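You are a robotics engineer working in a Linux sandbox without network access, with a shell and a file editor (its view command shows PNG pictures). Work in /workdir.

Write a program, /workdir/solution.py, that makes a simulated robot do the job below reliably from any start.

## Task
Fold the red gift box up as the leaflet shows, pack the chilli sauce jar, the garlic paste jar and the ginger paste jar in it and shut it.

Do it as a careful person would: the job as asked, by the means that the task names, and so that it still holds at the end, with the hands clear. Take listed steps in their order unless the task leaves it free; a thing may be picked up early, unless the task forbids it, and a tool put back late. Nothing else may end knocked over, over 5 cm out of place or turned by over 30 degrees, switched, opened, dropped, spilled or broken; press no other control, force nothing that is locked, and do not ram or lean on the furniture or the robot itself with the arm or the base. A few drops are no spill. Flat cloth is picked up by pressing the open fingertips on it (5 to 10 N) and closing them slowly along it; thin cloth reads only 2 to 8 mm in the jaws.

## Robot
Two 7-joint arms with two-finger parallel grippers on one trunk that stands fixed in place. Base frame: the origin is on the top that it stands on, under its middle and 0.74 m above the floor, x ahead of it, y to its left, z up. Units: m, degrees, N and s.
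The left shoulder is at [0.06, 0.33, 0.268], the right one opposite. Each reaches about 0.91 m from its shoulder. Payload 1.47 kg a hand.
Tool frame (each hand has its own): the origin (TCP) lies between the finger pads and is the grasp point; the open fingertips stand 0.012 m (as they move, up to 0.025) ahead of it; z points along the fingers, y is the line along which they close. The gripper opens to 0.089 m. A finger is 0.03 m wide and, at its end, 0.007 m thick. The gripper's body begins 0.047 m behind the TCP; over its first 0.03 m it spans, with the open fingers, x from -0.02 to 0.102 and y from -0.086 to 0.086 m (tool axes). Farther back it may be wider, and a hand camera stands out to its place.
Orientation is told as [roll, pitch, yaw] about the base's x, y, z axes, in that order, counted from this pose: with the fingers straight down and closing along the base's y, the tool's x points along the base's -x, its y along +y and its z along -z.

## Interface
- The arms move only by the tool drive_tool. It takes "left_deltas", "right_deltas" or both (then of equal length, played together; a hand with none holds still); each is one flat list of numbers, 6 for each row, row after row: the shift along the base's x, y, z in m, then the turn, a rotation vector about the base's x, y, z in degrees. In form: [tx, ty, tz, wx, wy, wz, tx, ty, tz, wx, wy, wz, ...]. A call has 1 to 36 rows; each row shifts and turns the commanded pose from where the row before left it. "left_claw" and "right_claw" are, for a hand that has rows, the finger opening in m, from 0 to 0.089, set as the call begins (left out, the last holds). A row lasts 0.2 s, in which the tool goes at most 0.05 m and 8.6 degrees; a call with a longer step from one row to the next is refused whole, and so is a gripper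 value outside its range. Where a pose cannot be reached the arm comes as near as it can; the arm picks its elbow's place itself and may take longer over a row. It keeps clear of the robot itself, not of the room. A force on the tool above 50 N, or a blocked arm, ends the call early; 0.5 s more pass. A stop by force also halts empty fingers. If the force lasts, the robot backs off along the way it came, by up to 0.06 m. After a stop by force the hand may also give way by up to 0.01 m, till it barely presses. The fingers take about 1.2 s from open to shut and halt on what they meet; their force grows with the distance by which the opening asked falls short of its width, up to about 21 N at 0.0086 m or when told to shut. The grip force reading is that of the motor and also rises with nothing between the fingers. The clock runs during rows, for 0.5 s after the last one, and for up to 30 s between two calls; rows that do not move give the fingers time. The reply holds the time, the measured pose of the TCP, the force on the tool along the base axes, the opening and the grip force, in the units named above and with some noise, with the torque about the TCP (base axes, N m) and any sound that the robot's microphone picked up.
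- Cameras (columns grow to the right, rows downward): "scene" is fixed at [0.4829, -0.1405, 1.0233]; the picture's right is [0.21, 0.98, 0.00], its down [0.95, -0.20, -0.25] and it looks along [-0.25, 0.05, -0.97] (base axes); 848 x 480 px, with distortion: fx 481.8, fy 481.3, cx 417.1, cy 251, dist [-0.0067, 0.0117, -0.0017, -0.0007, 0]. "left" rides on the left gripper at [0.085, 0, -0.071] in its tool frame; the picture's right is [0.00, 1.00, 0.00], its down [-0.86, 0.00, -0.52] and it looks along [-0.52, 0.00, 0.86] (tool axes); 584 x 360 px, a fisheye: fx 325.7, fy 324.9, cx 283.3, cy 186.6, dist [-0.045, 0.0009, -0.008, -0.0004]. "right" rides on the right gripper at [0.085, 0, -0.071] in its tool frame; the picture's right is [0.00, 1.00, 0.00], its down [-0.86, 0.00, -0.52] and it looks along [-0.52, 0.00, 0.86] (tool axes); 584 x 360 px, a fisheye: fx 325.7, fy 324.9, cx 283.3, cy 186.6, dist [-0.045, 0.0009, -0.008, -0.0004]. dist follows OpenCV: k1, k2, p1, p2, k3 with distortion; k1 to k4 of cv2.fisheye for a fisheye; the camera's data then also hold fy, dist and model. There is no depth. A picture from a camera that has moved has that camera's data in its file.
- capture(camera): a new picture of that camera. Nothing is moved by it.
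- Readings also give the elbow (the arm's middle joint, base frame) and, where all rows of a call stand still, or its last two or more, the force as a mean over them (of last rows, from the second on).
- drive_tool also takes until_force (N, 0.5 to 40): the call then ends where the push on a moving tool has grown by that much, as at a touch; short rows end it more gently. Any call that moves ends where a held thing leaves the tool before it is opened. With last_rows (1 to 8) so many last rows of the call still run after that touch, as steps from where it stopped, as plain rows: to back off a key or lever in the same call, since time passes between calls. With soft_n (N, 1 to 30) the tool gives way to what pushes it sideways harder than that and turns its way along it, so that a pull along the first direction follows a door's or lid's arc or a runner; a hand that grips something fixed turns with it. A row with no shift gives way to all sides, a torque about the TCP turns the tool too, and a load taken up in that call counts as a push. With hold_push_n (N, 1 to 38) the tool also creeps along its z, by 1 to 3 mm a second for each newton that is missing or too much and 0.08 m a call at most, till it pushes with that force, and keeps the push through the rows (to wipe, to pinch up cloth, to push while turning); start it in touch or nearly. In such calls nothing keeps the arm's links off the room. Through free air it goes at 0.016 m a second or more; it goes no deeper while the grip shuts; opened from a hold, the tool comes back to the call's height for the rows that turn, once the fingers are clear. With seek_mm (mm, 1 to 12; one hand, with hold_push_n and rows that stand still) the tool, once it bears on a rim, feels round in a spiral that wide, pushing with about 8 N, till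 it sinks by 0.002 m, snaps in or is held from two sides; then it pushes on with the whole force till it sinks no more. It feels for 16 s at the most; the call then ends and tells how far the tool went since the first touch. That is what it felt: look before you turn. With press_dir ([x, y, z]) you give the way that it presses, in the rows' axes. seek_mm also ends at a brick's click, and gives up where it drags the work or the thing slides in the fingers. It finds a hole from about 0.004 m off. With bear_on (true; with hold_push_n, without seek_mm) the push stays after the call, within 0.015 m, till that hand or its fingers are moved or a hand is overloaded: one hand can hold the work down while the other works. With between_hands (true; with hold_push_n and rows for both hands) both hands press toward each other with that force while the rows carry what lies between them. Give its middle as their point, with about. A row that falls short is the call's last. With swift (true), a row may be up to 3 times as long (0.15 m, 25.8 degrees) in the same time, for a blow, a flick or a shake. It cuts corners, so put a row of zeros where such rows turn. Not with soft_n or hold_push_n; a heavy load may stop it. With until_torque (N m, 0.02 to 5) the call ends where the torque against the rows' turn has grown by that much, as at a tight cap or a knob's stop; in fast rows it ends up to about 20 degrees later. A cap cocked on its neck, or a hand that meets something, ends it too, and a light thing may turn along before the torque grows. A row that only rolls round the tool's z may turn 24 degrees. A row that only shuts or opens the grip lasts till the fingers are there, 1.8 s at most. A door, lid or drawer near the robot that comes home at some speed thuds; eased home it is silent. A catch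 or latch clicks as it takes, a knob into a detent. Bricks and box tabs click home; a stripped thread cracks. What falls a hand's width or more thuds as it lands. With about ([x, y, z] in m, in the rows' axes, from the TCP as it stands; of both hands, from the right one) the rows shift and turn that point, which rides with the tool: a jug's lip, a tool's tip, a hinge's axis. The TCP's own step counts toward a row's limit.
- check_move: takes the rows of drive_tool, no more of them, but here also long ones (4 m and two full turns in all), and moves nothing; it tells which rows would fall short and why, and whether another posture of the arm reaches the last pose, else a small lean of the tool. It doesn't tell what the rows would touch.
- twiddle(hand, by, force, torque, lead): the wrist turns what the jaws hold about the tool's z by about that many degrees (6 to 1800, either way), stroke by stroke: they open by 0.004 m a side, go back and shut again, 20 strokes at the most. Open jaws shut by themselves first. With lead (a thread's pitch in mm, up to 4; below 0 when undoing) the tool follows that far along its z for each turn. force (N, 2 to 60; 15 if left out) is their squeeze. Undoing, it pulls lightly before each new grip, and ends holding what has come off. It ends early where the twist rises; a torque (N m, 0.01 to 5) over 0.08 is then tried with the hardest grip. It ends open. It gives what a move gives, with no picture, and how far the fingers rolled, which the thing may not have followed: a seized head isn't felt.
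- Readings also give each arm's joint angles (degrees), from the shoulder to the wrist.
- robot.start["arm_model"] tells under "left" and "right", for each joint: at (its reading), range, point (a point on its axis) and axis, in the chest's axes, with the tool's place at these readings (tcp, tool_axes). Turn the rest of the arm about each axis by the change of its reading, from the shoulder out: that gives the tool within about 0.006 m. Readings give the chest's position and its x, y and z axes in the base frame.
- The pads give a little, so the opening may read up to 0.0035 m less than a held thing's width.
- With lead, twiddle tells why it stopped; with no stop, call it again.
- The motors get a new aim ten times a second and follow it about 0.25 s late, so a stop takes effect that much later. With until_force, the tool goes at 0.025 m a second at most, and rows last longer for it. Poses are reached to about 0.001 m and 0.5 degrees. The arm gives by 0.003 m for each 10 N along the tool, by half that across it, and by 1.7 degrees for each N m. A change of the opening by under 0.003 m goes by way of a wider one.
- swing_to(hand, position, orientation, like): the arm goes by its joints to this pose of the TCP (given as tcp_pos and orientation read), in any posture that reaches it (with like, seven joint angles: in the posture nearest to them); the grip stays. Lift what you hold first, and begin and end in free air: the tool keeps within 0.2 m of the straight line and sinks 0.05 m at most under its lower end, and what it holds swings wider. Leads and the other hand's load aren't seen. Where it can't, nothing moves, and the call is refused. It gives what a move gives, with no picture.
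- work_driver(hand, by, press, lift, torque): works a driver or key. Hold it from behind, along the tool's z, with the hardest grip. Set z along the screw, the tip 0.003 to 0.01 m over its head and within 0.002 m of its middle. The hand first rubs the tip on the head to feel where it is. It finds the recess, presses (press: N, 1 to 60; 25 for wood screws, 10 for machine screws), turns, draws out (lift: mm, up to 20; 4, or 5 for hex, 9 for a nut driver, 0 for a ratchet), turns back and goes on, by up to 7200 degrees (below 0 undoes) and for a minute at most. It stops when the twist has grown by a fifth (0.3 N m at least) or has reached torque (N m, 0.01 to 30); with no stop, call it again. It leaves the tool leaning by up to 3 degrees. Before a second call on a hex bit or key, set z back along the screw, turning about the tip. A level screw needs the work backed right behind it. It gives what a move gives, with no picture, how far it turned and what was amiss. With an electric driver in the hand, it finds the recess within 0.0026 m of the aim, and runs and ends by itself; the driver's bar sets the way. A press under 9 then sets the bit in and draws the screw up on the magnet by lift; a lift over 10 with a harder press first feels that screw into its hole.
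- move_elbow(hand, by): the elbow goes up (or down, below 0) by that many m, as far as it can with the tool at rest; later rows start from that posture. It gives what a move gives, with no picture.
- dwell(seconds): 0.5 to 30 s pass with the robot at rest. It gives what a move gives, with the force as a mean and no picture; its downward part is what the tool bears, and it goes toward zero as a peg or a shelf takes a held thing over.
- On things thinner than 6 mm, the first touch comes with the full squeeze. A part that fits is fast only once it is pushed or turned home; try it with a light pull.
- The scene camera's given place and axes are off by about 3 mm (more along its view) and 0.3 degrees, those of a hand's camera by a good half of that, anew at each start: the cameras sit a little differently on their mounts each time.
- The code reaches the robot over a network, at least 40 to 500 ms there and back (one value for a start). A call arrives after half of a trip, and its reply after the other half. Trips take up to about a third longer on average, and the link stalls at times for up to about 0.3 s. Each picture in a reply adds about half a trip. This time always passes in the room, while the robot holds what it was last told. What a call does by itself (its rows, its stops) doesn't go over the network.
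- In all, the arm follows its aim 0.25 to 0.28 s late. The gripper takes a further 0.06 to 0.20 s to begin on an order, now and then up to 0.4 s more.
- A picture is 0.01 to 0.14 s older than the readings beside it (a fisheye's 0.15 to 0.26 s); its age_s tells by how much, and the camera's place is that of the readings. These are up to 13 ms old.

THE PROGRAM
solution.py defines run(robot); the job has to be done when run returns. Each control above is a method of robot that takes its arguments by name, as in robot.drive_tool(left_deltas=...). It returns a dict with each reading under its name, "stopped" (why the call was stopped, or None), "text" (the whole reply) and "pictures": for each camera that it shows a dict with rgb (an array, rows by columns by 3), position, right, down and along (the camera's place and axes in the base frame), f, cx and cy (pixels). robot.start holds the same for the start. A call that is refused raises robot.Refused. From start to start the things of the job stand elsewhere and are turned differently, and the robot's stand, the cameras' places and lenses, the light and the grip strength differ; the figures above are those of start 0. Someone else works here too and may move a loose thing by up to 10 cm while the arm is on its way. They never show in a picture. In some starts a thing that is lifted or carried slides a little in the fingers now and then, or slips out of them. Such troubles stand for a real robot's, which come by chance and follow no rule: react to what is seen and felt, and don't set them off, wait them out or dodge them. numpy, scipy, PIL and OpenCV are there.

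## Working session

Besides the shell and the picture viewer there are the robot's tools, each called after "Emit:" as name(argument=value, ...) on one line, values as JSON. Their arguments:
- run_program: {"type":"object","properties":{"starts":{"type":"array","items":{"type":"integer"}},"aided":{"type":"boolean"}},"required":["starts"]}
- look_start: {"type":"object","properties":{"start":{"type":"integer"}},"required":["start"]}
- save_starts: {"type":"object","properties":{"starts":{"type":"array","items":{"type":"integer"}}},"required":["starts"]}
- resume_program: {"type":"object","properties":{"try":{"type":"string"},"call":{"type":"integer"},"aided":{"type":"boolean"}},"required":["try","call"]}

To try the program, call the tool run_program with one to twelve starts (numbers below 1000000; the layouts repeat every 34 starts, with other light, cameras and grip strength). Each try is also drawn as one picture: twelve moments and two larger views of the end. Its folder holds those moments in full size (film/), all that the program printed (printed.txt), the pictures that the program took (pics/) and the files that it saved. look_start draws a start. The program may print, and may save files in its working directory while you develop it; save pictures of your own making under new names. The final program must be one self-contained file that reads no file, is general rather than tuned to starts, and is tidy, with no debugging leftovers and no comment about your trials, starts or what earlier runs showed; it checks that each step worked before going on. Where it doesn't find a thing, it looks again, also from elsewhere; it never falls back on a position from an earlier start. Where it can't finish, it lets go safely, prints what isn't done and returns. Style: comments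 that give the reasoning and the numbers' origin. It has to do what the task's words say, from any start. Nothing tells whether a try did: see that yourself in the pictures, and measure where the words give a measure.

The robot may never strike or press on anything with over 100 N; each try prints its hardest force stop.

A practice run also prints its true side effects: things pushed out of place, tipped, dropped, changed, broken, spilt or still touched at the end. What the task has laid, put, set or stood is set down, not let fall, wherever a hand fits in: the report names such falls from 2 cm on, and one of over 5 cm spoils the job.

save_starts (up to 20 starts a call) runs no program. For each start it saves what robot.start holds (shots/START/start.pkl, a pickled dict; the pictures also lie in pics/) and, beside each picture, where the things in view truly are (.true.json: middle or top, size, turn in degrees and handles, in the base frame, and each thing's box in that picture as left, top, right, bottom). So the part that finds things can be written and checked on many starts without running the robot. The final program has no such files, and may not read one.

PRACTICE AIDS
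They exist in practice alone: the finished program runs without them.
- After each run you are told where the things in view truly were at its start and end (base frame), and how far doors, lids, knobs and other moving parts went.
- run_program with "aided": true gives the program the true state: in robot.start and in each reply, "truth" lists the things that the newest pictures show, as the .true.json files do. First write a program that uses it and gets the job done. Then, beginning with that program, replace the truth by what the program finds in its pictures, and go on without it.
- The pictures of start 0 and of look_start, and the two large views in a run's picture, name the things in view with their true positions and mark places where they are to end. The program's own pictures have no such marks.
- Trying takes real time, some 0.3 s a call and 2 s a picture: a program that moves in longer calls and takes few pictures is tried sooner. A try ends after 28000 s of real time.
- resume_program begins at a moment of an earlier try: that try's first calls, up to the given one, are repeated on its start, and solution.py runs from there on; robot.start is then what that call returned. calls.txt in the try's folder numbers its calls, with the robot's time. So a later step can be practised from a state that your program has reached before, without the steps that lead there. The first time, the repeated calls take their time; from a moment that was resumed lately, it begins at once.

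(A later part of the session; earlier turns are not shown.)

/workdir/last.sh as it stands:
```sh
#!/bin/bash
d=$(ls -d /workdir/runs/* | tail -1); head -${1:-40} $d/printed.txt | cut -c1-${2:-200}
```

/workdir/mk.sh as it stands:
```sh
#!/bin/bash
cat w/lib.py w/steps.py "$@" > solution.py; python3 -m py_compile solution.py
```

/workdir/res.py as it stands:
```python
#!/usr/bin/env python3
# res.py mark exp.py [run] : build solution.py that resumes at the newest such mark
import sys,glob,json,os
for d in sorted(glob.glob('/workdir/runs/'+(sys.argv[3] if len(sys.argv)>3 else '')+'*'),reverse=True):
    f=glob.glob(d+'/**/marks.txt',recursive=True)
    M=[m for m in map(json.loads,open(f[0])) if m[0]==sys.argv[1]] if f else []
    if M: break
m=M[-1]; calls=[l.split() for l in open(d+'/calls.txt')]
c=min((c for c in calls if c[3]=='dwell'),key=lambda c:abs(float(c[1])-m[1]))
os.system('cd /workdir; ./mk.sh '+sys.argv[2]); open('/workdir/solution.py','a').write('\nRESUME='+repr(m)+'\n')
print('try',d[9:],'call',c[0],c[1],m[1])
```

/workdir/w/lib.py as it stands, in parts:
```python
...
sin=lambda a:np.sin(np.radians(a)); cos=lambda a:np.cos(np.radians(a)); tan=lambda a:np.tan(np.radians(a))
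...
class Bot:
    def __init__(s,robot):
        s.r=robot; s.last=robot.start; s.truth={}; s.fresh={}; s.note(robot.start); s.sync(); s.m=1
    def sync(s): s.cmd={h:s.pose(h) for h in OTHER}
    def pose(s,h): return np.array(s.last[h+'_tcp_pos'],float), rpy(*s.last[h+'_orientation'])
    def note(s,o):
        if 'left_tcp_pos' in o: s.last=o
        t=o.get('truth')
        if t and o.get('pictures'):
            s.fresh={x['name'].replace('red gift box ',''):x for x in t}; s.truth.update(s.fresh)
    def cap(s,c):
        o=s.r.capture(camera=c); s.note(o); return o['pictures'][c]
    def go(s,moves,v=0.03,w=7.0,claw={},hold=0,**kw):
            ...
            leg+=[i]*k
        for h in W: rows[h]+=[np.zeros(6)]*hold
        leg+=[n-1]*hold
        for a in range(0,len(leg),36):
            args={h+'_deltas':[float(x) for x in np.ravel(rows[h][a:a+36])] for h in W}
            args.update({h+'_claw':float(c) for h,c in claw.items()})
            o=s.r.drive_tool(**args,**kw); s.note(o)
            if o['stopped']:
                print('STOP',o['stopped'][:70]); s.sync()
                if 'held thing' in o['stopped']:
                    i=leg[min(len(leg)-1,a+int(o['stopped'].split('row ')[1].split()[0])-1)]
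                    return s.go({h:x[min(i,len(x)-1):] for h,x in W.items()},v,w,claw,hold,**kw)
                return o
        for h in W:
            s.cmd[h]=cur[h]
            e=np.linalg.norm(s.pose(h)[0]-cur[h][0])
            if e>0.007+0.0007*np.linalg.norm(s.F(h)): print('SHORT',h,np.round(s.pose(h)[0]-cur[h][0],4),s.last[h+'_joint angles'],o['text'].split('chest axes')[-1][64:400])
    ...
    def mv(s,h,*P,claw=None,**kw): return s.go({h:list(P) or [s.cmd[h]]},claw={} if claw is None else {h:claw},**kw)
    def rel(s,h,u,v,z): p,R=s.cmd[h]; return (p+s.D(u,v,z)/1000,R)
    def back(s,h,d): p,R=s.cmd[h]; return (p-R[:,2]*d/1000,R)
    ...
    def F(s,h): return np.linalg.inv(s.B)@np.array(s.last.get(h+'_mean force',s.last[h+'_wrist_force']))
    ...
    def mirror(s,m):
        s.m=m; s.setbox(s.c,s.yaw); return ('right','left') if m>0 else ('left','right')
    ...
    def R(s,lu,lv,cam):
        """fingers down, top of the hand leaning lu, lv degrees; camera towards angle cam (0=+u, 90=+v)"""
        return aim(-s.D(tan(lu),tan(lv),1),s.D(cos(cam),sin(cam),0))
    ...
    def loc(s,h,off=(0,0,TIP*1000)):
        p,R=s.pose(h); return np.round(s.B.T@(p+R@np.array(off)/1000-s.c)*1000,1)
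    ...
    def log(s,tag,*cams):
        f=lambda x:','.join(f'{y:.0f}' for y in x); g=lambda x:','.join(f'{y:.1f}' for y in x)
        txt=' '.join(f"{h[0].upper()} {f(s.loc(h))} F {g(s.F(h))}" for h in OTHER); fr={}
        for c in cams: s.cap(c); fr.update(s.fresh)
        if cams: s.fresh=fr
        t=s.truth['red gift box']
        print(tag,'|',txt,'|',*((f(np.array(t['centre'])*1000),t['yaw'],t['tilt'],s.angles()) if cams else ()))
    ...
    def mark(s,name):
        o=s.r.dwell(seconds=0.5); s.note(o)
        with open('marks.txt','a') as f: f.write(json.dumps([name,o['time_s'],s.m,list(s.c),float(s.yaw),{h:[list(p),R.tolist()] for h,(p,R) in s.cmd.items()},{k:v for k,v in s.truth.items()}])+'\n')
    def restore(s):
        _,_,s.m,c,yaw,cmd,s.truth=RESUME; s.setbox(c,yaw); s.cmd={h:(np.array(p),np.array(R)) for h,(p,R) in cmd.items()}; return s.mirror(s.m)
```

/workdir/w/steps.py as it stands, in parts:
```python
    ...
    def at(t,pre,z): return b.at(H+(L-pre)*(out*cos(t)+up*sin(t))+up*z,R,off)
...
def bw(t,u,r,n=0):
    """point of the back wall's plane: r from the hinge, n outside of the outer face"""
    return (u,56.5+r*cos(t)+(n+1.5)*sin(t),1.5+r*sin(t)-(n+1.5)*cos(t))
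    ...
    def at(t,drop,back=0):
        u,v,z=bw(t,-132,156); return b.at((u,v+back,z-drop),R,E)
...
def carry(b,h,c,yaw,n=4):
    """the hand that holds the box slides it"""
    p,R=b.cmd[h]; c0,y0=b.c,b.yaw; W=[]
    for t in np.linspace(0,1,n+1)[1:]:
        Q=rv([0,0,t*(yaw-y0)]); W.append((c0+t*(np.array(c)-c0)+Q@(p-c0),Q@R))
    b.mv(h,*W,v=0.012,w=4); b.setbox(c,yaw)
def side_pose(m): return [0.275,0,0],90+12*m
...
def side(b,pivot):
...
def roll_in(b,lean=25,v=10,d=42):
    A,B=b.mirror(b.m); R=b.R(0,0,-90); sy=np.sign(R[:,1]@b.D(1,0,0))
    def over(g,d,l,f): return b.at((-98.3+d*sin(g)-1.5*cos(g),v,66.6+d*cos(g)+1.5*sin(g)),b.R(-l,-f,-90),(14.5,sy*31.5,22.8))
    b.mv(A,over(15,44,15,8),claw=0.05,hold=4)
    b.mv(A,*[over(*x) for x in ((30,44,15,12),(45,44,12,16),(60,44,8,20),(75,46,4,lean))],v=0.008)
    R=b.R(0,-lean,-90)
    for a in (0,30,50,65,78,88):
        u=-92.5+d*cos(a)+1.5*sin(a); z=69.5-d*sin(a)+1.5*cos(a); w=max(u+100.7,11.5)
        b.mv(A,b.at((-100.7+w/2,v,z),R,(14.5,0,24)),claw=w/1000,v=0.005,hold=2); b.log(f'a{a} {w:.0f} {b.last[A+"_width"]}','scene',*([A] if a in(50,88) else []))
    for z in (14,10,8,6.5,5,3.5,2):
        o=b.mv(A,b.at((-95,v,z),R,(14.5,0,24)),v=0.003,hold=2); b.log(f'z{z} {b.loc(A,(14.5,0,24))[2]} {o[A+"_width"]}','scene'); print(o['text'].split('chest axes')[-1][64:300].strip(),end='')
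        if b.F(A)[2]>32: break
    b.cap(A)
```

```bash
cd /workdir; ./last.sh 30 220
```

```text
90 | L -104,-1,113 F -0.7,-0.1,-0.1 R 67,-58,23 F 0.4,0.0,0.2 | 276,0,2 78.0 0 FW=87 LBE=90 LFE=93 LOW=1 RBE=91 RFE=91 RIW=5 RLW=1 ROW=89 RWT=6
a0 50 0.0503 | L -75,26,78 F -1.3,-0.2,2.0 R 67,-58,22 F 2.0,-0.7,-0.9 | 276,0,2 78.0 0 FW=88 LBE=90 LFE=93 LOW=1 RBE=98 RFE=91 RIW=17 RLW=1 ROW=90 RWT=65
STOP stopped in row 7 (left hand): the held thing left the tool; the comman
a30 45 0.0456 | L -78,24,56 F -0.0,0.2,3.1 R 68,-58,22 F 1.0,-0.6,-0.6 | 275,0,2 78.0 0 BW=77 FW=88 LBE=90 LFE=93 LOW=1 RBE=96 RFE=93 RIW=56 RLW=1 ROW=90 RWT=62
STOP stopped in row 4 (left hand): the held thing left the tool; the comman
a50 36 0.0361 | L -81,23,45 F -0.8,-0.9,3.0 R 68,-58,22 F 0.9,-0.3,0.2 | 275,-1,2 78.0 0 BW=77 FW=88 LBE=90 LFE=93 LOW=1 RBE=94 RFE=91 RIW=80 RLW=1 ROW=90 RWT=57
STOP stopped in row 4 (left hand): the held thing left the tool; the comman
a65 27 0.0271 | L -87,22,39 F 1.1,0.4,4.4 R 68,-58,22 F -0.3,0.1,-0.1 | 275,0,2 78.0 0 BW=78 FW=88 LBE=90 LFE=93 LOW=1 RFE=91 RIW=101 RLW=1 ROW=89 RWT=52
a78 18 0.0222 | L -89,22,37 F 1.9,-0.5,7.0 R 68,-58,22 F -0.1,0.3,0.0 | 275,0,2 78.0 0 BW=78 FW=88 LBE=90 LFE=93 LOW=1 RFE=91 RIW=109 RLW=1 ROW=89 RWT=51
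a88 12 0.0175 | L -92,21,35 F 4.6,0.5,6.2 R 67,-58,22 F -2.8,0.1,-0.9 | 276,1,2 78.0 0 BW=79 FW=88 LBE=90 LFE=93 LOW=1 RFE=90 RIW=114 RLW=1 ROW=90 RWT=53
z14 16.7 0.0133 | L -94,20,22 F 1.2,-1.6,7.6 R 67,-58,22 F -2.6,1.0,-0.3 | 276,1,2 78.0 0 BW=80 FW=88 LBE=90 LFE=93 LOW=1 RFE=90 RIW=121 RLW=1 ROW=90 RWT=54
STOP stopped in row 4 (left hand): the held thing left the tool; the comman
z10 12.7 0.0121 | L -94,22,18 F 0.3,-1.3,3.8 R 67,-57,22 F -0.1,0.4,0.0 | 276,0,2 78.0 0 BW=81 FW=88 LBE=90 LFE=93 LOW=1 RFE=90 RIW=121 RLW=1 ROW=90 RWT=55
z8 11.9 0.0121 | L -94,21,18 F -1.2,0.7,9.3 R 67,-57,22 F 0.0,0.0,-0.1 | 276,0,2 78.0 0 BW=81 FW=88 LBE=90 LFE=93 LOW=1 RFE=90 RIW=119 RLW=1 ROW=90 RWT=57
z6.5 11.4 0.0119 | L -94,21,17 F -2.1,2.3,12.5 R 67,-58,22 F -0.1,-0.5,-0.1 | 276,0,2 78.0 0 BW=81 FW=88 LBE=90 LFE=93 LOW=1 RFE=90 RIW=116 RLW=1 ROW=90 RWT=61
z5 10.7 0.0124 | L -94,21,16 F -2.1,1.8,15.6 R 67,-58,22 F 0.2,-0.7,0.0 | 276,0,2 78.0 0 BW=82 FW=88 LBE=90 LFE=93 LOW=1 RFE=90 RIW=112 RLW=1 ROW=90 RWT=65
0]]z3.5 10.3 0.0124 | L -94,21,16 F -3.4,2.9,18.4 R 67,-58,22 F 0.0,-1.5,-0.0 | 276,0,2 78.0 0 BW=82 FW=88 LBE=90 LFE=93 LOW=1 RFE=90 RIW=109 RLW=1 ROW=90 RWT=68
0]]z2 9.7 0.0124 | L -94,21,15 F -1.2,4.2,21.0 R 67,-58,22 F 0.2,-0.9,-0.0 | 276,0,2 78.0 0 BW=82 FW=88 LBE=90 LFE=93 LOW=1 RFE=90 RIW=108 RLW=1 ROW=90 RWT=69
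0]]SHORT left [ 0.0018 -0.001   0.0089] [39.4, 8.9, 1.1, 140.4, 12.7, 51.9, 18.5] 
off | L -94,-10,84 F -0.5,-0.8,-0.2 R 67,-57,22 F -1.0,-0.1,0.0 | 275,0,2 78.0 0 FW=88 LBE=90 LFE=93 RBE=88 RFE=89 RIW=74 RLW=1 ROW=54 RWT=39
```

```bash
cd /workdir; cat > w/e14.py <<'E'
def run(robot):
    b=Bot(robot); A,B=b.restore()
    def say(o): b.log(f'{o[A+"_width"]} {o[A+"_grip_force"]} {b.loc(A,(14.5,0,24))[2]}','scene'); print([l for l in o['text'].split('\n') if 'sound' in l or 'heard' in l or 'click' in l])
    say(b.mv(A,claw=0.007,hold=6))
    for i in range(6):
        say(b.mv(A,b.rel(A,0,0,-1.6),v=0.002,hold=2))
        if b.F(A)[2]>38: break
    say(b.mv(A,claw=0.0,hold=6))
    b.cap(A); say(b.mv(A,b.rel(A,0,0,12))); say(b.mv(A,claw=0.03,hold=5)); say(b.mv(A,b.back(A,80))); b.cap(A)
E
./res.py side1 w/e14.py 039
```

```text
try runs/039_start7 call 213 401.8 401.8
```

Emit:
resume_program(try="runs/039_start7", call=213, aided=true)

```text
start 7: the program ran to its end; ended at 426 s after 22 calls; force stops 0; side effects: gift front is still touched; picture: runs/040_start7/film.png
truly, at the start (base frame, m): red gift box middle [0.271, 0.104, 0.002], turned 108.0 degrees; chilli sauce jar middle [0.332, 0.442, 0.02], turned 41.0 degrees; red gift box inside top [0.267, 0.103, 0.003], turned 108.0 degrees; garlic paste jar middle [0.227, 0.437, 0.02], turned 171.0 degrees; ginger paste jar middle [0.085, -0.189, 0.02], turned -48.0 degrees; red gift box left front ear middle [0.392, 0.018, 0.002], turned to -0.0 degrees (shut 90.0, open 0.0); red gift box left wall top middle [0.323, -0.054, 0.002], turned to 0.0 degrees (shut 90.0, open 0.0); red gift box left outer wall middle [0.312, -0.02, 0.002], turned to -0.0 degrees (shut 90.0, open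 0.0); red gift box left inner wall middle [0.335, -0.088, 0.002], turned to 0.0 degrees (shut 90.0, open 0.0); red gift box front wall middle [0.355, 0.132, 0.002], turned to 0.0 degrees (shut 90.0, open 0.0); red gift box left back ear middle [0.226, -0.037, 0.002], turned to 0.0 degrees (shut 90.0, open 0.0); red gift box right inner wall middle [0.207, 0.296, 0.002], turned to 0.0 degrees (shut 90.0, open 0.0); red gift box right front ear middle [0.316, 0.246, 0.002], turned to -0.0 degrees (shut 90.0, open 0.0); red gift box right wall top middle [0.218, 0.263, 0.002], turned to 0.0 degrees (shut 90.0, open 0.0); red gift box back wall middle [0.186, 0.076, 0.002], turned to -0.0 degrees (shut 90.0, open 0.0); red gift box right outer wall middle [0.23, 0.228, 0.002], turned to -0.0 degrees (shut 90.0, open 0.0)
truly, at the end (base frame, m): red gift box middle [0.276, 0.0, 0.002], turned 78.0 degrees; chilli sauce jar middle [0.332, 0.442, 0.02], turned 41.0 degrees; red gift box inside top [0.272, 0.001, 0.004], turned 78.0 degrees; garlic paste jar middle [0.227, 0.437, 0.02], turned 171.0 degrees; ginger paste jar middle [0.085, -0.189, 0.02], turned -48.0 degrees; red gift box left front ear middle [0.288, -0.098, 0.034], turned to 93.1 degrees (shut 90.0, open 0.0); red gift box right wall top middle [0.297, 0.093, 0.068], turned to 79.0 degrees (shut 90.0, open 0.0); red gift box front wall middle [0.332, -0.012, 0.034], turned to 88.9 degrees (shut 90.0, open 0.0); red gift box right inner wall middle [0.295, 0.089, 0.037], turned to 100.2 degrees (shut 90.0, open 0.0); red gift box right outer wall middle [0.297, 0.096, 0.035], turned to 89.6 degrees (shut 90.0, open 0.0); red gift box right front ear middle [0.327, 0.086, 0.034], turned to 89.5 degrees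 (shut 90.0, open 0.0); red gift box right lid wing middle [0.232, 0.123, 0.123], turned to 1.2 degrees (shut 90.0, open 0.0); red gift box left outer wall middle [0.248, -0.128, 0.003], turned to 0.6 degrees (shut 90.0, open 0.0); red gift box left back ear middle [0.222, -0.085, 0.037], turned to 90.0 degrees (shut 90.0, open 0.0); red gift box left wall top middle [0.24, -0.163, 0.003], turned to 0.2 degrees (shut 90.0, open 0.0); red gift box lid middle [0.209, 0.015, 0.123], turned to 0.3 degrees (shut 90.0, open 0.0)
truly, parts that move: red gift box left front ear turns from 90 (shut) to 0 (open) degrees: -0 at the start, -0 to 93.2 on the way, 93.1 at the end; red gift box left wall top turns from 90 (shut) to 0 (open) degrees: 0 at the start, 0 to 0.3 on the way, 0.2 at the end; red gift box left outer wall turns from 90 (shut) to 0 (open) degrees: -0 at the start, -0 to 3.6 on the way, 0.6 at the end; red gift box left inner wall turns from 90 (shut) to 0 (open) degrees: 0 at the start, 0 to 0.2 on the way, 0.2 at the end; red gift box front wall turns from 90 (shut) to 0 (open) degrees: 0 at the start, 0 to 89.3 on the way, 88.9 at the end; red gift box left back ear turns from 90 (shut) to 0 (open) degrees: 0 at the start, 0 to 90.1 on the way, 90 at the end; red gift box right inner wall turns from 90 (shut) to 0 (open) degrees: 0 at the start, 0 to 121.3 on the way, 100.2 at the end; red gift box right front ear turns from 90 (shut) to 0 (open) degrees: -0 at the start, -0 to 93.4 on the way, 89.5 at the end
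0.0123 10.1 9.7 | L -94,20,15 F -2.4,2.6,19.1 R 68,-58,22 F 0.5,-1.2,0.3 | 276,0,2 78.0 0 BW=82 FW=88 LBE=90 LFE=93 LOW=1 RBE=90 RFE=90 RIW=108 RLW=1 ROW=90 RWT=70
[]
0.012 10.0 9.7 | L -94,20,15 F -5.0,5.7,26.1 R 68,-58,22 F 1.2,-2.2,0.1 | 276,0,2 78.0 0 BW=82 FW=88 LBE=90 LFE=93 LOW=1 RBE=90 RFE=90 RIW=108 RLW=1 ROW=90 RWT=70
[]
0.012 10.0 9.7 | L -94,20,15 F -4.1,5.6,27.9 R 68,-58,22 F 1.6,-2.0,0.4 | 276,0,2 78.0 0 BW=82 FW=88 LBE=90 LFE=93 LOW=1 RBE=90 RFE=90 RIW=108 RLW=1 ROW=90 RWT=70
[]
0.012 8.9 9.4 | L -94,20,15 F -6.2,8.5,35.0 R 68,-58,22 F 1.3,-2.6,0.1 | 276,0,2 78.0 0 BW=82 FW=88 LBE=90 LFE=93 LOW=1 RBE=90 RFE=90 RIW=108 RLW=1 ROW=90 RWT=70
[]
0.0116 8.9 9.5 | L -94,20,15 F -5.9,9.4,37.4 R 68,-58,22 F 1.7,-2.8,0.2 | 276,0,2 78.0 0 BW=82 FW=88 LBE=90 LFE=93 LOW=1 RBE=90 RFE=90 RIW=108 RLW=1 ROW=90 RWT=70
[]
0.0116 9.3 8.9 | L -94,19,14 F -7.3,11.7,42.5 R 68,-58,22 F 1.9,-2.7,-0.0 | 276,0,2 78.0 0 BW=82 FW=88 LBE=90 LFE=93 LOW=1 RBE=90 RFE=90 RIW=108 RLW=1 ROW=90 RWT=70
[]
0.0095 19.7 7.9 | L -94,18,13 F -7.9,9.3,39.5 R 68,-59,22 F 2.9,-3.4,0.4 | 277,-2,2 78.0 0 BW=83 FW=88 LBE=90 LFE=93 LOW=1 RBE=90 RFE=90 RIW=105 RLW=1 ROW=90 RWT=75
[]
0.0098 19.6 9.9 | L -95,21,16 F -0.1,-2.3,3.5 R 67,-57,22 F -1.1,0.1,0.4 | 274,0,4 79.0 2 BW=83 FW=89 LBE=90 LFE=93 LOW=1 RFE=90 RIW=100 RLW=1 ROW=90 RWT=80
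['heard: click, click']
0.0298 0.1 10.3 | L -95,20,16 F 0.2,0.1,1.6 R 67,-57,22 F 0.2,0.9,0.3 | 275,0,3 78.0 1 BW=83 FW=89 LBE=90 LFE=93 LOW=1 RFE=90 RIW=100 RLW=1 ROW=90 RWT=79
[]
0.0298 0.1 78.7 | L -97,-11,85 F 0.5,-0.1,0.1 R 67,-57,22 F 0.5,0.1,0.0 | 276,0,2 78.0 1 FW=89 LBE=90 LFE=93 LOW=1 RFE=90 RIW=100 RLW=1 ROW=90 RWT=79
[]
```

```bash
cd /workdir
python3 - <<'E'
s=open('w/lib.py').read()
s=s.replace("        t=o.get('truth')\n","        for l in o.get('text','').split('\\n'):\n            if l.startswith('heard'): print('  **',l,o.get('time_s')); s.clicks=getattr(s,'clicks',0)+l.count('click')\n        t=o.get('truth')\n")
s=s.replace("print('STOP',o['stopped'][:70]); s.sync()","s.sync()\n                if 'held thing' not in o['stopped']: print('STOP',o['stopped'][:70])")
open('w/lib.py','w').write(s)
s=open('w/steps.py').read()
i=s.index("    for a in (0,30,50,65,78,88):")
s=s[:i]+'''    for a in (0,30,50,65,78,88):
        u=-92.5+d*cos(a)+1.5*sin(a); z=69.5-d*sin(a)+1.5*cos(a); w=max(u+100.7,11.5)
        b.mv(A,b.at((-100.7+w/2,v,z),R,(14.5,0,24)),claw=(w-3*(a>70))/1000,v=0.005,hold=2)
    say=lambda t:b.log(f'{t} {b.last["time_s"]} {b.loc(A,(14.5,0,24))[2]} {b.last[A+"_width"]} {b.last[A+"_grip_force"]}','scene')
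    say('arc')
    for z in (14,8,5,3.5,2,0.5):
        b.mv(A,b.at((-95,v,z),R,(14.5,0,24)),v=0.003,hold=2); say(z)
        if b.F(A)[2]>20: break
    b.mv(A,claw=0,hold=6); say('clamp'); b.mv(A,hold=6); say('wait')
    for i in range(3): b.mv(A,b.rel(A,0,0,4),v=0.002,hold=2); say('up')
'''
open('w/steps.py','w').write(s)
E
cat > w/e13.py <<'E'
def run(robot):
    b=Bot(robot); A,B=b.restore(); roll_in(b); b.mark('side1')
    b.mv(A,claw=0.03,hold=5); b.mv(A,b.back(A,80)); b.log('off','scene',A)
E
./res.py up90 w/e13.py 039
```

```text
try runs/039_start7 call 177 359.6 359.6
```

Emit:
resume_program(try="runs/039_start7", call=177, aided=true)

```text
start 7: the program ran to its end; ended at 403 s after 31 calls; force stops 0; side effects: gift front is still touched; picture: runs/041_start7/film.png
truly, at the start (base frame, m): red gift box middle [0.271, 0.104, 0.002], turned 108.0 degrees; chilli sauce jar middle [0.332, 0.442, 0.02], turned 41.0 degrees; red gift box inside top [0.267, 0.103, 0.003], turned 108.0 degrees; garlic paste jar middle [0.227, 0.437, 0.02], turned 171.0 degrees; ginger paste jar middle [0.085, -0.189, 0.02], turned -48.0 degrees; red gift box left front ear middle [0.392, 0.018, 0.002], turned to -0.0 degrees (shut 90.0, open 0.0); red gift box left wall top middle [0.323, -0.054, 0.002], turned to 0.0 degrees (shut 90.0, open 0.0); red gift box left outer wall middle [0.312, -0.02, 0.002], turned to -0.0 degrees (shut 90.0, open 0.0); red gift box left inner wall middle [0.335, -0.088, 0.002], turned to 0.0 degrees (shut 90.0, open 0.0); red gift box front wall middle [0.355, 0.132, 0.002], turned to 0.0 degrees (shut 90.0, open 0.0); red gift box left back ear middle [0.226, -0.037, 0.002], turned to 0.0 degrees (shut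 90.0, open 0.0); red gift box right inner wall middle [0.207, 0.296, 0.002], turned to 0.0 degrees (shut 90.0, open 0.0); red gift box right front ear middle [0.316, 0.246, 0.002], turned to -0.0 degrees (shut 90.0, open 0.0); red gift box right wall top middle [0.218, 0.263, 0.002], turned to 0.0 degrees (shut 90.0, open 0.0); red gift box back wall middle [0.186, 0.076, 0.002], turned to -0.0 degrees (shut 90.0, open 0.0); red gift box right outer wall middle [0.23, 0.228, 0.002], turned to -0.0 degrees (shut 90.0, open 0.0)
truly, at the end (base frame, m): red gift box middle [0.276, 0.0, 0.002], turned 78.0 degrees; chilli sauce jar middle [0.332, 0.442, 0.02], turned 41.0 degrees; red gift box inside top [0.272, 0.001, 0.003], turned 78.0 degrees; garlic paste jar middle [0.227, 0.437, 0.02], turned 171.0 degrees; ginger paste jar middle [0.085, -0.189, 0.02], turned -48.0 degrees; red gift box left front ear middle [0.288, -0.098, 0.034], turned to 93.1 degrees (shut 90.0, open 0.0); red gift box right inner wall middle [0.299, 0.107, 0.072], turned to 71.7 degrees (shut 90.0, open 0.0); red gift box front wall middle [0.333, -0.012, 0.034], turned to 87.6 degrees (shut 90.0, open 0.0); red gift box right wall top middle [0.305, 0.136, 0.056], turned to 34.5 degrees (shut 90.0, open 0.0); red gift box right front ear middle [0.328, 0.086, 0.034], turned to 89.5 degrees (shut 90.0, open 0.0); red gift box right outer wall middle [0.301, 0.116, 0.027], turned to 51.7 degrees (shut 90.0, open 0.0); red gift box right lid wing middle [0.226, 0.125, 0.12], turned to 1.2 degrees (shut 90.0, open 0.0); red gift box left outer wall middle [0.248, -0.128, 0.002], turned to 0.5 degrees (shut 90.0, open 0.0); red gift box left back ear middle [0.22, -0.085, 0.036], turned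 to 90.0 degrees (shut 90.0, open 0.0); red gift box right back ear middle [0.261, 0.102, 0.036], turned to 87.6 degrees (shut 90.0, open 0.0); red gift box left wall top middle [0.241, -0.163, 0.002], turned to 0.2 degrees (shut 90.0, open 0.0)
truly, parts that move: red gift box left front ear turns from 90 (shut) to 0 (open) degrees: -0 at the start, -0 to 93.2 on the way, 93.1 at the end; red gift box left wall top turns from 90 (shut) to 0 (open) degrees: 0 at the start, 0 to 0.3 on the way, 0.2 at the end; red gift box left outer wall turns from 90 (shut) to 0 (open) degrees: -0 at the start, -0 to 3.6 on the way, 0.5 at the end; red gift box left inner wall turns from 90 (shut) to 0 (open) degrees: 0 at the start, 0 to 0.2 on the way, 0.2 at the end; red gift box front wall turns from 90 (shut) to 0 (open) degrees: 0 at the start, 0 to 88.1 on the way, 87.6 at the end; red gift box left back ear turns from 90 (shut) to 0 (open) degrees: 0 at the start, 0 to 90.1 on the way, 90 at the end; red gift box right inner wall turns from 90 (shut) to 0 (open) degrees: 0 at the start, 0 to 122.7 on the way, 71.7 at the end; red gift box right front ear turns from 90 (shut) to 0 (open) degrees: -0 at the start, -0 to 93.2 on the way, 89.5 at the end
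arc 377.1 30.5 0.0188 14.6 | L -92,22,36 F 5.0,1.6,10.3 R 67,-58,22 F -2.1,-0.5,-0.9 | 276,1,2 78.0 0 BW=78 FW=88 LBE=90 LFE=93 LOW=1 RBE=89 RFE=91 RIW=115 RLW=1 ROW=90 RWT=51
14 379.8 18.3 0.0128 8.7 | L -94,21,24 F -2.4,-1.0,14.8 R 67,-58,22 F -1.8,0.5,-0.9 | 276,1,2 78.0 0 BW=79 FW=88 LBE=90 LFE=93 LOW=1 RBE=90 RFE=90 RIW=122 RLW=1 ROW=90 RWT=53
8 381.9 12.9 0.0128 9.2 | L -94,21,19 F -0.4,1.4,13.9 R 67,-58,22 F -1.1,0.4,-1.0 | 276,0,2 78.0 0 BW=80 FW=88 LBE=90 LFE=93 LOW=1 RBE=90 RFE=90 RIW=122 RLW=1 ROW=90 RWT=54
5 383.9 11.8 0.0112 6.8 | L -95,20,17 F -2.1,4.0,20.2 R 67,-58,22 F -1.5,-0.1,0.2 | 276,0,2 78.0 0 BW=81 FW=88 LBE=90 LFE=93 LOW=1 RBE=90 RFE=90 RIW=120 RLW=1 ROW=90 RWT=57
clamp 386.8 11.6 0.0097 15.0 | L -95,20,17 F -4.1,3.0,20.0 R 67,-59,22 F -0.8,-2.1,0.3 | 276,0,2 78.0 0 BW=81 FW=88 LBE=90 LFE=93 LOW=1 RBE=90 RFE=90 RIW=120 RLW=1 ROW=90 RWT=60
wait 389.6 11.6 0.0092 14.3 | L -95,20,17 F -4.2,2.9,19.7 R 67,-58,22 F -0.6,-2.5,0.5 | 276,0,2 78.0 0 BW=81 FW=88 LBE=90 LFE=93 LOW=1 RBE=90 RFE=90 RIW=120 RLW=1 ROW=90 RWT=60
up 391.7 11.6 0.0092 14.5 | L -95,20,17 F -0.6,-1.1,5.3 R 68,-58,22 F 0.5,-1.3,0.9 | 276,0,2 78.0 0 BW=82 FW=88 LBE=90 LFE=93 LOW=1 RBE=90 RFE=90 RIW=119 RLW=1 ROW=90 RWT=60
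up 393.9 12.4 0.0092 13.9 | L -95,22,18 F 0.3,-1.4,0.1 R 67,-58,22 F -0.2,1.0,0.7 | 274,0,3 78.0 1 BW=82 FW=88 LBE=90 LFE=93 LOW=1 RBE=90 RFE=90 RIW=119 RLW=1 ROW=90 RWT=60
up 396.0 15.6 0.0095 14.4 | L -96,23,22 F 1.6,-2.3,0.0 R 66,-57,24 F -1.7,2.3,2.8 | 274,1,5 79.0 1 BW=82 FW=88 LBE=90 LFE=93 LOW=1 RBE=90 RFE=90 RIW=119 RLW=1 ROW=90 RWT=60
off | L -96,-11,97 F -1.5,-0.2,-0.6 R 67,-58,22 F 0.4,0.9,0.3 | 276,0,2 78.0 0 FW=88 LBE=90 LFE=93 RBE=88 RFE=90 RIW=72 RLW=1 ROW=52 RWT=34
```

```bash
cd /workdir; python3 - <<'E'
s=open('w/steps.py').read()
i=s.index("    say('arc')")
s=s[:i].replace("claw=(w-3*(a>70))/1000","claw=w/1000")+'''    say('arc'); b.mv(A,b.at((-95,v,13),R,(14.5,0,24)),v=0.003,hold=2); say('low'); b.mark('low')
    for z in (6,3,1.5,0,-1.5,-3):
        b.mv(A,b.at((-95,v,z),R,(14.5,0,24)),v=0.003,hold=2); say(z)
        if b.F(A)[2]>24: break
    b.mv(A,claw=0,hold=6); say('clamp'); b.mv(A,hold=6); say('wait')
    for i in range(3): b.mv(A,b.rel(A,0,0,4),v=0.002,hold=2); say('up')
'''
open('w/steps.py','w').write(s)
E
./res.py up90 w/e13.py 039
```

```text
try runs/039_start7 call 177 359.6 359.6
```

Emit:
resume_program(try="runs/039_start7", call=177, aided=true)

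```text
start 7: the program ran to its end; ended at 410 s after 37 calls; force stops 0; side effects: gift front is still touched; picture: runs/042_start7/film.png
truly, at the start (base frame, m): red gift box middle [0.271, 0.104, 0.002], turned 108.0 degrees; chilli sauce jar middle [0.332, 0.442, 0.02], turned 41.0 degrees; red gift box inside top [0.267, 0.103, 0.003], turned 108.0 degrees; garlic paste jar middle [0.227, 0.437, 0.02], turned 171.0 degrees; ginger paste jar middle [0.085, -0.189, 0.02], turned -48.0 degrees; red gift box left front ear middle [0.392, 0.018, 0.002], turned to -0.0 degrees (shut 90.0, open 0.0); red gift box left wall top middle [0.323, -0.054, 0.002], turned to 0.0 degrees (shut 90.0, open 0.0); red gift box left outer wall middle [0.312, -0.02, 0.002], turned to -0.0 degrees (shut 90.0, open 0.0); red gift box left inner wall middle [0.335, -0.088, 0.002], turned to 0.0 degrees (shut 90.0, open 0.0); red gift box front wall middle [0.355, 0.132, 0.002], turned to 0.0 degrees (shut 90.0, open 0.0); red gift box left back ear middle [0.226, -0.037, 0.002], turned to 0.0 degrees (shut 90.0, open 0.0); red gift box right inner wall middle [0.207, 0.296, 0.002], turned to 0.0 degrees (shut 90.0, open 0.0); red gift box right front ear middle [0.316, 0.246, 0.002], turned to -0.0 degrees (shut 90.0, open 0.0); red gift box right wall top middle [0.218, 0.263, 0.002], turned to 0.0 degrees (shut 90.0, open 0.0); red gift box back wall middle [0.186, 0.076, 0.002], turned to -0.0 degrees (shut 90.0, open 0.0); red gift box right outer wall middle [0.23, 0.228, 0.002], turned to -0.0 degrees (shut 90.0, open 0.0)
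truly, at the end (base frame, m): red gift box middle [0.276, 0.0, 0.002], turned 78.0 degrees; chilli sauce jar middle [0.332, 0.442, 0.02], turned 41.0 degrees; red gift box inside top [0.272, 0.001, 0.003], turned 78.0 degrees; garlic paste jar middle [0.227, 0.437, 0.02], turned 171.0 degrees; ginger paste jar middle [0.085, -0.189, 0.02], turned -48.0 degrees; red gift box left front ear middle [0.288, -0.098, 0.034], turned to 93.1 degrees (shut 90.0, open 0.0); red gift box right wall top middle [0.296, 0.093, 0.068], turned to 72.1 degrees (shut 90.0, open 0.0); red gift box front wall middle [0.332, -0.012, 0.034], turned to 87.8 degrees (shut 90.0, open 0.0); red gift box right inner wall middle [0.295, 0.09, 0.037], turned to 107.0 degrees (shut 90.0, open 0.0); red gift box right front ear middle [0.328, 0.087, 0.034], turned to 89.5 degrees (shut 90.0, open 0.0); red gift box right outer wall middle [0.297, 0.097, 0.034], turned to 89.8 degrees (shut 90.0, open 0.0); red gift box right lid wing middle [0.23, 0.124, 0.121], turned to 1.2 degrees (shut 90.0, open 0.0); red gift box left outer wall middle [0.248, -0.128, 0.002], turned to 0.5 degrees (shut 90.0, open 0.0); red gift box left back ear middle [0.221, -0.085, 0.036], turned to 90.0 degrees (shut 90.0, open 0.0); red gift box left wall top middle [0.241, -0.163, 0.002], turned to 0.2 degrees (shut 90.0, open 0.0); red gift box lid middle [0.206, 0.016, 0.121], turned to 0.3 degrees (shut 90.0, open 0.0)
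truly, parts that move: red gift box left front ear turns from 90 (shut) to 0 (open) degrees: -0 at the start, -0 to 93.1 on the way, 93.1 at the end; red gift box left wall top turns from 90 (shut) to 0 (open) degrees: 0 at the start, 0 to 0.3 on the way, 0.2 at the end; red gift box left outer wall turns from 90 (shut) to 0 (open) degrees: -0 at the start, -0 to 0.7 on the way, 0.5 at the end; red gift box left inner wall turns from 90 (shut) to 0 (open) degrees: 0 at the start, 0 to 0 on the way, 0 at the end; red gift box front wall turns from 90 (shut) to 0 (open) degrees: 0 at the start, 0 to 89.6 on the way, 87.8 at the end; red gift box left back ear turns from 90 (shut) to 0 (open) degrees: 0 at the start, 0 to 90 on the way, 90 at the end; red gift box right inner wall turns from 90 (shut) to 0 (open) degrees: 0 at the start, 0 to 120.7 on the way, 107 at the end; red gift box right front ear turns from 90 (shut) to 0 (open) degrees: -0 at the start, -0 to 93.2 on the way, 89.5 at the end
arc 377.4 30.2 0.0183 11.2 | L -92,22,36 F 4.4,1.3,9.8 R 66,-58,22 F -2.2,-0.5,-1.1 | 276,1,2 78.0 0 BW=78 FW=88 LBE=90 LFE=93 LOW=1 RFE=90 RIW=114 RLW=1 ROW=90 RWT=52
low 380.6 18.1 0.0158 8.8 | L -93,20,24 F 0.5,-1.4,13.2 R 67,-58,22 F -2.8,0.5,-1.1 | 276,1,2 78.0 0 BW=80 FW=88 LBE=90 LFE=93 LOW=1 RFE=90 RIW=116 RLW=1 ROW=90 RWT=57
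6 385.6 11.2 0.0119 1.9 | L -94,21,17 F -1.6,3.2,15.9 R 67,-58,22 F 0.1,-0.2,0.3 | 276,0,2 78.0 0 BW=81 FW=88 LBE=90 LFE=93 LOW=1 RFE=90 RIW=117 RLW=1 ROW=90 RWT=59
3 387.6 10.5 0.0126 3.2 | L -94,21,16 F -2.6,5.7,21.5 R 67,-58,22 F -0.0,-1.4,0.4 | 276,0,2 78.0 0 BW=82 FW=88 LBE=90 LFE=93 LOW=1 RFE=90 RIW=111 RLW=1 ROW=90 RWT=66
1.5 389.5 10.2 0.0126 3.0 | L -94,21,16 F -2.6,6.1,22.4 R 67,-58,22 F 0.7,-1.5,0.4 | 276,0,2 78.0 0 BW=82 FW=88 LBE=90 LFE=93 LOW=1 RFE=90 RIW=108 RLW=1 ROW=90 RWT=68
0 391.4 9.6 0.0129 3.4 | L -94,20,15 F -2.5,5.9,24.8 R 67,-58,22 F 0.6,-0.9,0.4 | 276,0,2 78.0 0 BW=82 FW=88 LBE=90 LFE=93 LOW=1 RFE=90 RIW=107 RLW=1 ROW=90 RWT=70
clamp 394.4 9.6 0.0094 19.9 | L -95,20,15 F -4.9,5.9,25.9 R 68,-58,22 F 1.8,-2.0,0.7 | 276,-1,2 78.0 0 BW=83 FW=88 LBE=90 LFE=93 LOW=1 RFE=90 RIW=109 RLW=1 ROW=90 RWT=71
wait 397.2 9.3 0.0094 20.2 | L -94,20,15 F -4.8,6.7,25.8 R 68,-58,22 F 3.4,-2.2,1.7 | 276,-1,2 78.0 0 BW=83 FW=88 LBE=90 LFE=93 LOW=1 RFE=90 RIW=106 RLW=1 ROW=90 RWT=74
up 399.3 9.6 0.0094 20.0 | L -94,20,15 F -3.1,2.1,14.7 R 68,-58,22 F 4.0,-2.4,1.7 | 276,-1,2 78.0 0 BW=83 FW=88 LBE=90 LFE=93 LOW=1 RFE=90 RIW=105 RLW=1 ROW=90 RWT=75
up 401.4 10.7 0.0094 19.9 | L -95,21,16 F -1.3,-0.6,4.9 R 68,-58,22 F 2.1,-1.2,1.1 | 275,0,3 78.0 1 BW=83 FW=89 LBE=90 LFE=93 LOW=1 RFE=90 RIW=105 RLW=1 ROW=90 RWT=75
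up 403.6 12.4 0.0094 19.8 | L -95,23,18 F 1.0,-2.0,-1.4 R 67,-57,22 F -0.7,2.0,0.6 | 274,0,4 79.0 2 BW=83 FW=90 LBE=90 LFE=93 LOW=1 RFE=90 RIW=105 RLW=1 ROW=90 RWT=75
off | L -96,-12,93 F -0.1,0.2,0.0 R 67,-58,22 F 0.5,0.6,-0.3 | 276,0,2 78.0 0 FW=88 LBE=90 LFE=93 RFE=90 RIW=107 RLW=1 ROW=90 RWT=72
```

```bash
cd /workdir
python3 - <<'E'
s=open('w/steps.py').read()
i=s.index("    say('arc')")
s=s[:i]+'''    b.mv(A,b.at((-95,v,13),R,(14.5,0,24)),v=0.004,hold=2); b.clicks=0
    for z in (6,3,1.5,0,-1.5,-3):
        b.mv(A,b.at((-95,v,z),R,(14.5,0,24)),v=0.003,hold=2); say(z)
        if b.F(A)[2]>24: break
    b.mv(A,claw=0,hold=6); say('clamp')
    b.mv(A,b.at((-95,v,10),R,(14.5,0,24)),v=0.002,hold=2); say('up')
def upright(b):
    A,B=b.mirror(b.m); R=b.R(-4,0,-90); E=(14.5,0,TIP*1000)
    b.mv(A,b.at((-190,0,170),R),b.at(bw(65,-190,141),R,E),b.at(bw(65,-125,141),R,E),claw=0)
    b.mv(A,b.at(bw(80,-125,141),R,E),b.at(bw(98,-125,141),R,E),v=0.01,hold=2); b.log('upright','scene')
    b.mv(A,b.at(bw(76,-125,141),R,E),v=0.01); b.mv(A,b.at(bw(72,-190,141),R,E),b.at((-230,0,150),R)); b.log('rel','scene',A)
def swap_sides(b):
    A,B=b.mirror(b.m); b.mv(B,claw=0.04,hold=3); b.mv(B,b.rel(B,0,0,80),b.at((170,-60,170),b.R(5,-5,-50)),b.at((230,0,170),b.R(10,-5,-90)))
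    carry(b,A,*side_pose(-b.m)); b.log('swapped','scene'); return b.mirror(-b.m)
'''
open('w/steps.py','w').write(s)
E
cat > w/e13.py <<'E'
def run(robot):
    b=Bot(robot); A,B=b.restore(); upright(b); side(b,233); roll_in(b); b.mark('side1')
    A,B=swap_sides(b); side(b,100); roll_in(b); b.mark('side2')
    b.mv(A,claw=0.03,hold=5); b.mv(A,b.back(A,80)); b.log('off','scene',A)
E
./res.py held w/e13.py 035
```

```text
try runs/035_start7 call 171 347.1 347.1
```

Emit:
resume_program(try="runs/035_start7", call=171, aided=true)

```text
start 7: the program ran to its end; ended at 465 s after 69 calls; force stops 0; side effects: gift right side is still touched; gift right inner is still touched; picture: runs/043_start7/film.png
truly, at the start (base frame, m): red gift box middle [0.271, 0.104, 0.002], turned 108.0 degrees; chilli sauce jar middle [0.332, 0.442, 0.02], turned 41.0 degrees; red gift box inside top [0.267, 0.103, 0.003], turned 108.0 degrees; garlic paste jar middle [0.227, 0.437, 0.02], turned 171.0 degrees; ginger paste jar middle [0.085, -0.189, 0.02], turned -48.0 degrees; red gift box left front ear middle [0.392, 0.018, 0.002], turned to -0.0 degrees (shut 90.0, open 0.0); red gift box left wall top middle [0.323, -0.054, 0.002], turned to 0.0 degrees (shut 90.0, open 0.0); red gift box left outer wall middle [0.312, -0.02, 0.002], turned to -0.0 degrees (shut 90.0, open 0.0); red gift box left inner wall middle [0.335, -0.088, 0.002], turned to 0.0 degrees (shut 90.0, open 0.0); red gift box front wall middle [0.355, 0.132, 0.002], turned to 0.0 degrees (shut 90.0, open 0.0); red gift box left back ear middle [0.226, -0.037, 0.002], turned to 0.0 degrees (shut 90.0, open 0.0); red gift box right inner wall middle [0.207, 0.296, 0.002], turned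 to 0.0 degrees (shut 90.0, open 0.0); red gift box right front ear middle [0.316, 0.246, 0.002], turned to -0.0 degrees (shut 90.0, open 0.0); red gift box right wall top middle [0.218, 0.263, 0.002], turned to 0.0 degrees (shut 90.0, open 0.0); red gift box back wall middle [0.186, 0.076, 0.002], turned to -0.0 degrees (shut 90.0, open 0.0); red gift box right outer wall middle [0.23, 0.228, 0.002], turned to -0.0 degrees (shut 90.0, open 0.0)
truly, at the end (base frame, m): red gift box middle [0.274, -0.001, 0.002], turned 102.0 degrees; chilli sauce jar middle [0.332, 0.442, 0.02], turned 41.0 degrees; red gift box inside top [0.271, -0.002, 0.003], turned 102.0 degrees; garlic paste jar middle [0.227, 0.437, 0.02], turned 171.0 degrees; ginger paste jar middle [0.085, -0.189, 0.02], turned -48.0 degrees; red gift box right inner wall middle [0.255, 0.089, 0.036], turned to 100.1 degrees (shut 90.0, open 0.0); red gift box right outer wall middle [0.254, 0.095, 0.034], turned to 89.7 degrees (shut 90.0, open 0.0); red gift box right back ear middle [0.22, 0.084, 0.035], turned to 89.5 degrees (shut 90.0, open 0.0); red gift box right wall top middle [0.254, 0.092, 0.067], turned to 80.3 degrees (shut 90.0, open 0.0); red gift box right front ear middle [0.287, 0.099, 0.034], turned to 89.5 degrees (shut 90.0, open 0.0); red gift box left front ear middle [0.328, -0.088, 0.035], turned to 88.0 degrees (shut 90.0, open 0.0); red gift box left lid wing middle [0.23, -0.124, 0.121], turned to 0.4 degrees (shut 90.0, open 0.0); red gift box left back ear middle [0.26, -0.102, 0.036], turned to 90.1 degrees (shut 90.0, open 0.0); red gift box right lid wing middle [0.184, 0.093, 0.121], turned to 1.3 degrees (shut 90.0, open 0.0); red gift box back wall middle [0.216,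 -0.014, 0.034], turned to 83.5 degrees (shut 90.0, open 0.0); red gift box left outer wall middle [0.302, -0.129, 0.002], turned to -0.0 degrees (shut 90.0, open 0.0)
truly, parts that move: red gift box left front ear turns from 90 (shut) to 0 (open) degrees: -0 at the start, -0 to 94.2 on the way, 88 at the end; red gift box left wall top turns from 90 (shut) to 0 (open) degrees: 0 at the start, -0.1 to 0.3 on the way, -0.1 at the end; red gift box left outer wall turns from 90 (shut) to 0 (open) degrees: -0 at the start, -0.1 to 3.4 on the way, -0 at the end; red gift box left inner wall turns from 90 (shut) to 0 (open) degrees: 0 at the start, -0.1 to 0.2 on the way, -0.1 at the end; red gift box front wall turns from 90 (shut) to 0 (open) degrees: 0 at the start, 0 to 88.7 on the way, 85.9 at the end; red gift box left back ear turns from 90 (shut) to 0 (open) degrees: 0 at the start, 0 to 92.9 on the way, 90.1 at the end; red gift box right inner wall turns from 90 (shut) to 0 (open) degrees: 0 at the start, 0 to 108.5 on the way, 100.1 at the end; red gift box right front ear turns from 90 (shut) to 0 (open) degrees: -0 at the start, -0 to 91.3 on the way, 89.5 at the end
 | 276,2,2 78.0 0 BW=84 FW=88 LBE=90 LFE=93 LID=1 RFE=91 RLW=2
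90 | L -104,-2,112 F -0.4,-0.4,0.4 R 67,-57,22 F 0.3,-0.1,-0.4 | 275,1,2 78.0 0 FW=87 LBE=90 LFE=93 LOW=1 RBE=91 RFE=91 RIW=6 RLW=2 ROW=88 RWT=7
6 394.0 19.9 0.0232 20.0 | L -90,19,26 F 2.5,5.2,35.0 R 67,-57,21 F -3.7,-0.1,-1.1 | 275,1,2 78.0 0 BW=85 FW=88 LBE=90 LFE=93 LOW=1 RBE=89 RFE=89 RIW=74 RLW=1 ROW=89 RWT=91
clamp 396.7 19.7 0.0232 20.0 | L -90,19,25 F 2.6,4.6,33.9 R 67,-57,21 F -3.2,-0.1,-1.4 | 275,1,2 78.0 0 BW=85 FW=88 LBE=90 LFE=93 LOW=1 RBE=89 RFE=89 RIW=75 RLW=1 ROW=89 RWT=90
up 398.9 19.6 0.0225 19.4 | L -90,19,25 F 3.5,2.1,23.9 R 67,-57,21 F -3.3,-0.1,-0.9 | 275,1,2 78.0 0 BW=85 FW=88 LBE=90 LFE=93 LOW=1 RBE=89 RFE=89 RIW=77 RLW=1 ROW=89 RWT=88
swapped | L -91,16,23 F -0.6,-5.8,19.1 R 210,93,171 F 0.2,0.1,-0.1 | 277,0,2 101.0 0 BW=84 FW=86 LBE=90 LID=1 RBE=89 RFE=89 RIW=95 RLW=1 ROW=89 RWT=76
90 | L 94,20,20 F 1.1,-2.0,13.4 R -103,-4,112 F 0.3,-0.3,0.3 | 276,-1,2 102.0 0 BW=84 FW=86 LBE=90 LFE=93 RBE=90 RFE=90 RIW=106 RLW=1 ROW=90 RWT=74
  ** heard: click, click 436.1
6 442.0 5.5 0.0115 0.2 | L 94,21,18 F -0.4,-1.4,10.8 R -94,24,11 F -0.1,-0.1,0.0 | 275,-2,2 102.0 0 BW=84 LBE=90 LFE=93 RBE=90 RFE=90 RIW=100 RLW=1 ROW=90 RWT=80
3 443.9 4.3 0.0115 0.1 | L 94,21,18 F -0.5,-1.3,10.1 R -94,22,10 F -0.4,2.6,5.9 | 275,-1,2 102.0 0 BW=84 LBE=90 LFE=94 RBE=90 RFE=90 RIW=100 RLW=1 ROW=90 RWT=80
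1.5 446.0 4.1 0.012 0.2 | L 94,21,18 F -0.4,-1.0,10.2 R -93,22,10 F -2.8,4.0,11.4 | 275,-1,2 102.0 0 BW=84 LBE=90 LFE=94 RBE=90 RFE=90 RIW=100 RLW=1 ROW=90 RWT=80
0 447.9 4.0 0.012 0.0 | L 94,21,18 F -0.5,-1.1,9.9 R -93,22,10 F -0.3,2.1,12.8 | 275,-1,2 102.0 0 BW=84 LBE=90 LFE=94 RBE=90 RFE=90 RIW=100 RLW=1 ROW=90 RWT=80
-1.5 449.9 3.9 0.012 0.0 | L 94,21,18 F -0.6,-1.3,9.6 R -93,22,10 F -0.8,3.2,16.7 | 275,-1,2 102.0 0 BW=84 LBE=90 LFE=94 RBE=90 RFE=90 RIW=100 RLW=1 ROW=90 RWT=80
-3 451.9 3.7 0.012 0.3 | L 94,21,18 F -0.3,-1.1,10.1 R -93,22,9 F -4.3,5.5,22.1 | 275,-1,2 102.0 0 BW=84 LBE=90 LFE=94 RBE=90 RFE=90 RIW=100 RLW=1 ROW=90 RWT=80
clamp 455.0 3.9 0.0042 10.5 | L 94,21,18 F -0.3,-1.1,9.6 R -94,22,10 F -5.7,3.9,21.5 | 275,-1,2 102.0 0 BW=84 LBE=93 LFE=94 RBE=90 RFE=90 RIW=100 RLW=1 ROW=90 RWT=80
up 458.3 10.0 0.003 10.3 | L 94,21,18 F 0.4,-1.3,9.6 R -96,23,16 F 0.8,0.1,-3.5 | 275,-1,4 102.0 2 BW=84 LBE=90 LFE=88 RBE=90 RFE=90 RIW=100 RLW=1 ROW=90 RWT=80
off | L 94,21,18 F 0.2,-0.1,8.9 R -97,-9,89 F 0.3,-0.3,-0.5 | 274,-1,2 102.0 0 BW=84 LBE=90 LFE=88 RBE=90 RFE=90 RIW=100 RLW=1 ROW=90 RWT=80
```

```bash
cd /workdir; ./last.sh 10 220
```

```text
upright | L -126,55,141 F -0.4,0.8,0.6 R 66,-58,22 F 0.6,-1.1,-0.8 | 276,2,2 78.0 1 BW=92 FW=89 LBE=90 LFE=93 LID=4 RBE=91 RLW=4
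rel | L -229,1,151 F 0.3,-0.1,-0.2 R 66,-58,22 F -0.5,0.3,0.8 | 276,2,2 78.0 0 BW=84 FW=88 LBE=90 LFE=93 LID=1 RFE=91 RLW=2
90 | L -104,-2,112 F -0.4,-0.4,0.4 R 67,-57,22 F 0.3,-0.1,-0.4 | 275,1,2 78.0 0 FW=87 LBE=90 LFE=93 LOW=1 RBE=91 RFE=91 RIW=6 RLW=2 ROW=88 RWT=7
6 394.0 19.9 0.0232 20.0 | L -90,19,26 F 2.5,5.2,35.0 R 67,-57,21 F -3.7,-0.1,-1.1 | 275,1,2 78.0 0 BW=85 FW=88 LBE=90 LFE=93 LOW=1 RBE=89 RFE=89 RIW=74 RLW=1 ROW=89 RWT=91
clamp 396.7 19.7 0.0232 20.0 | L -90,19,25 F 2.6,4.6,33.9 R 67,-57,21 F -3.2,-0.1,-1.4 | 275,1,2 78.0 0 BW=85 FW=88 LBE=90 LFE=93 LOW=1 RBE=89 RFE=89 RIW=75 RLW=1 ROW=89 RWT=90
up 398.9 19.6 0.0225 19.4 | L -90,19,25 F 3.5,2.1,23.9 R 67,-57,21 F -3.3,-0.1,-0.9 | 275,1,2 78.0 0 BW=85 FW=88 LBE=90 LFE=93 LOW=1 RBE=89 RFE=89 RIW=77 RLW=1 ROW=89 RWT=88
swapped | L -91,16,23 F -0.6,-5.8,19.1 R 210,93,171 F 0.2,0.1,-0.1 | 277,0,2 101.0 0 BW=84 FW=86 LBE=90 LID=1 RBE=89 RFE=89 RIW=95 RLW=1 ROW=89 RWT=76
90 | L 94,20,20 F 1.1,-2.0,13.4 R -103,-4,112 F 0.3,-0.3,0.3 | 276,-1,2 102.0 0 BW=84 FW=86 LBE=90 LFE=93 RBE=90 RFE=90 RIW=106 RLW=1 ROW=90 RWT=74
  ** heard: click, click 436.1
6 442.0 5.5 0.0115 0.2 | L 94,21,18 F -0.4,-1.4,10.8 R -94,24,11 F -0.1,-0.1,0.0 | 275,-2,2 102.0 0 BW=84 LBE=90 LFE=93 RBE=90 RFE=90 RIW=100 RLW=1 ROW=90 RWT=80
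```

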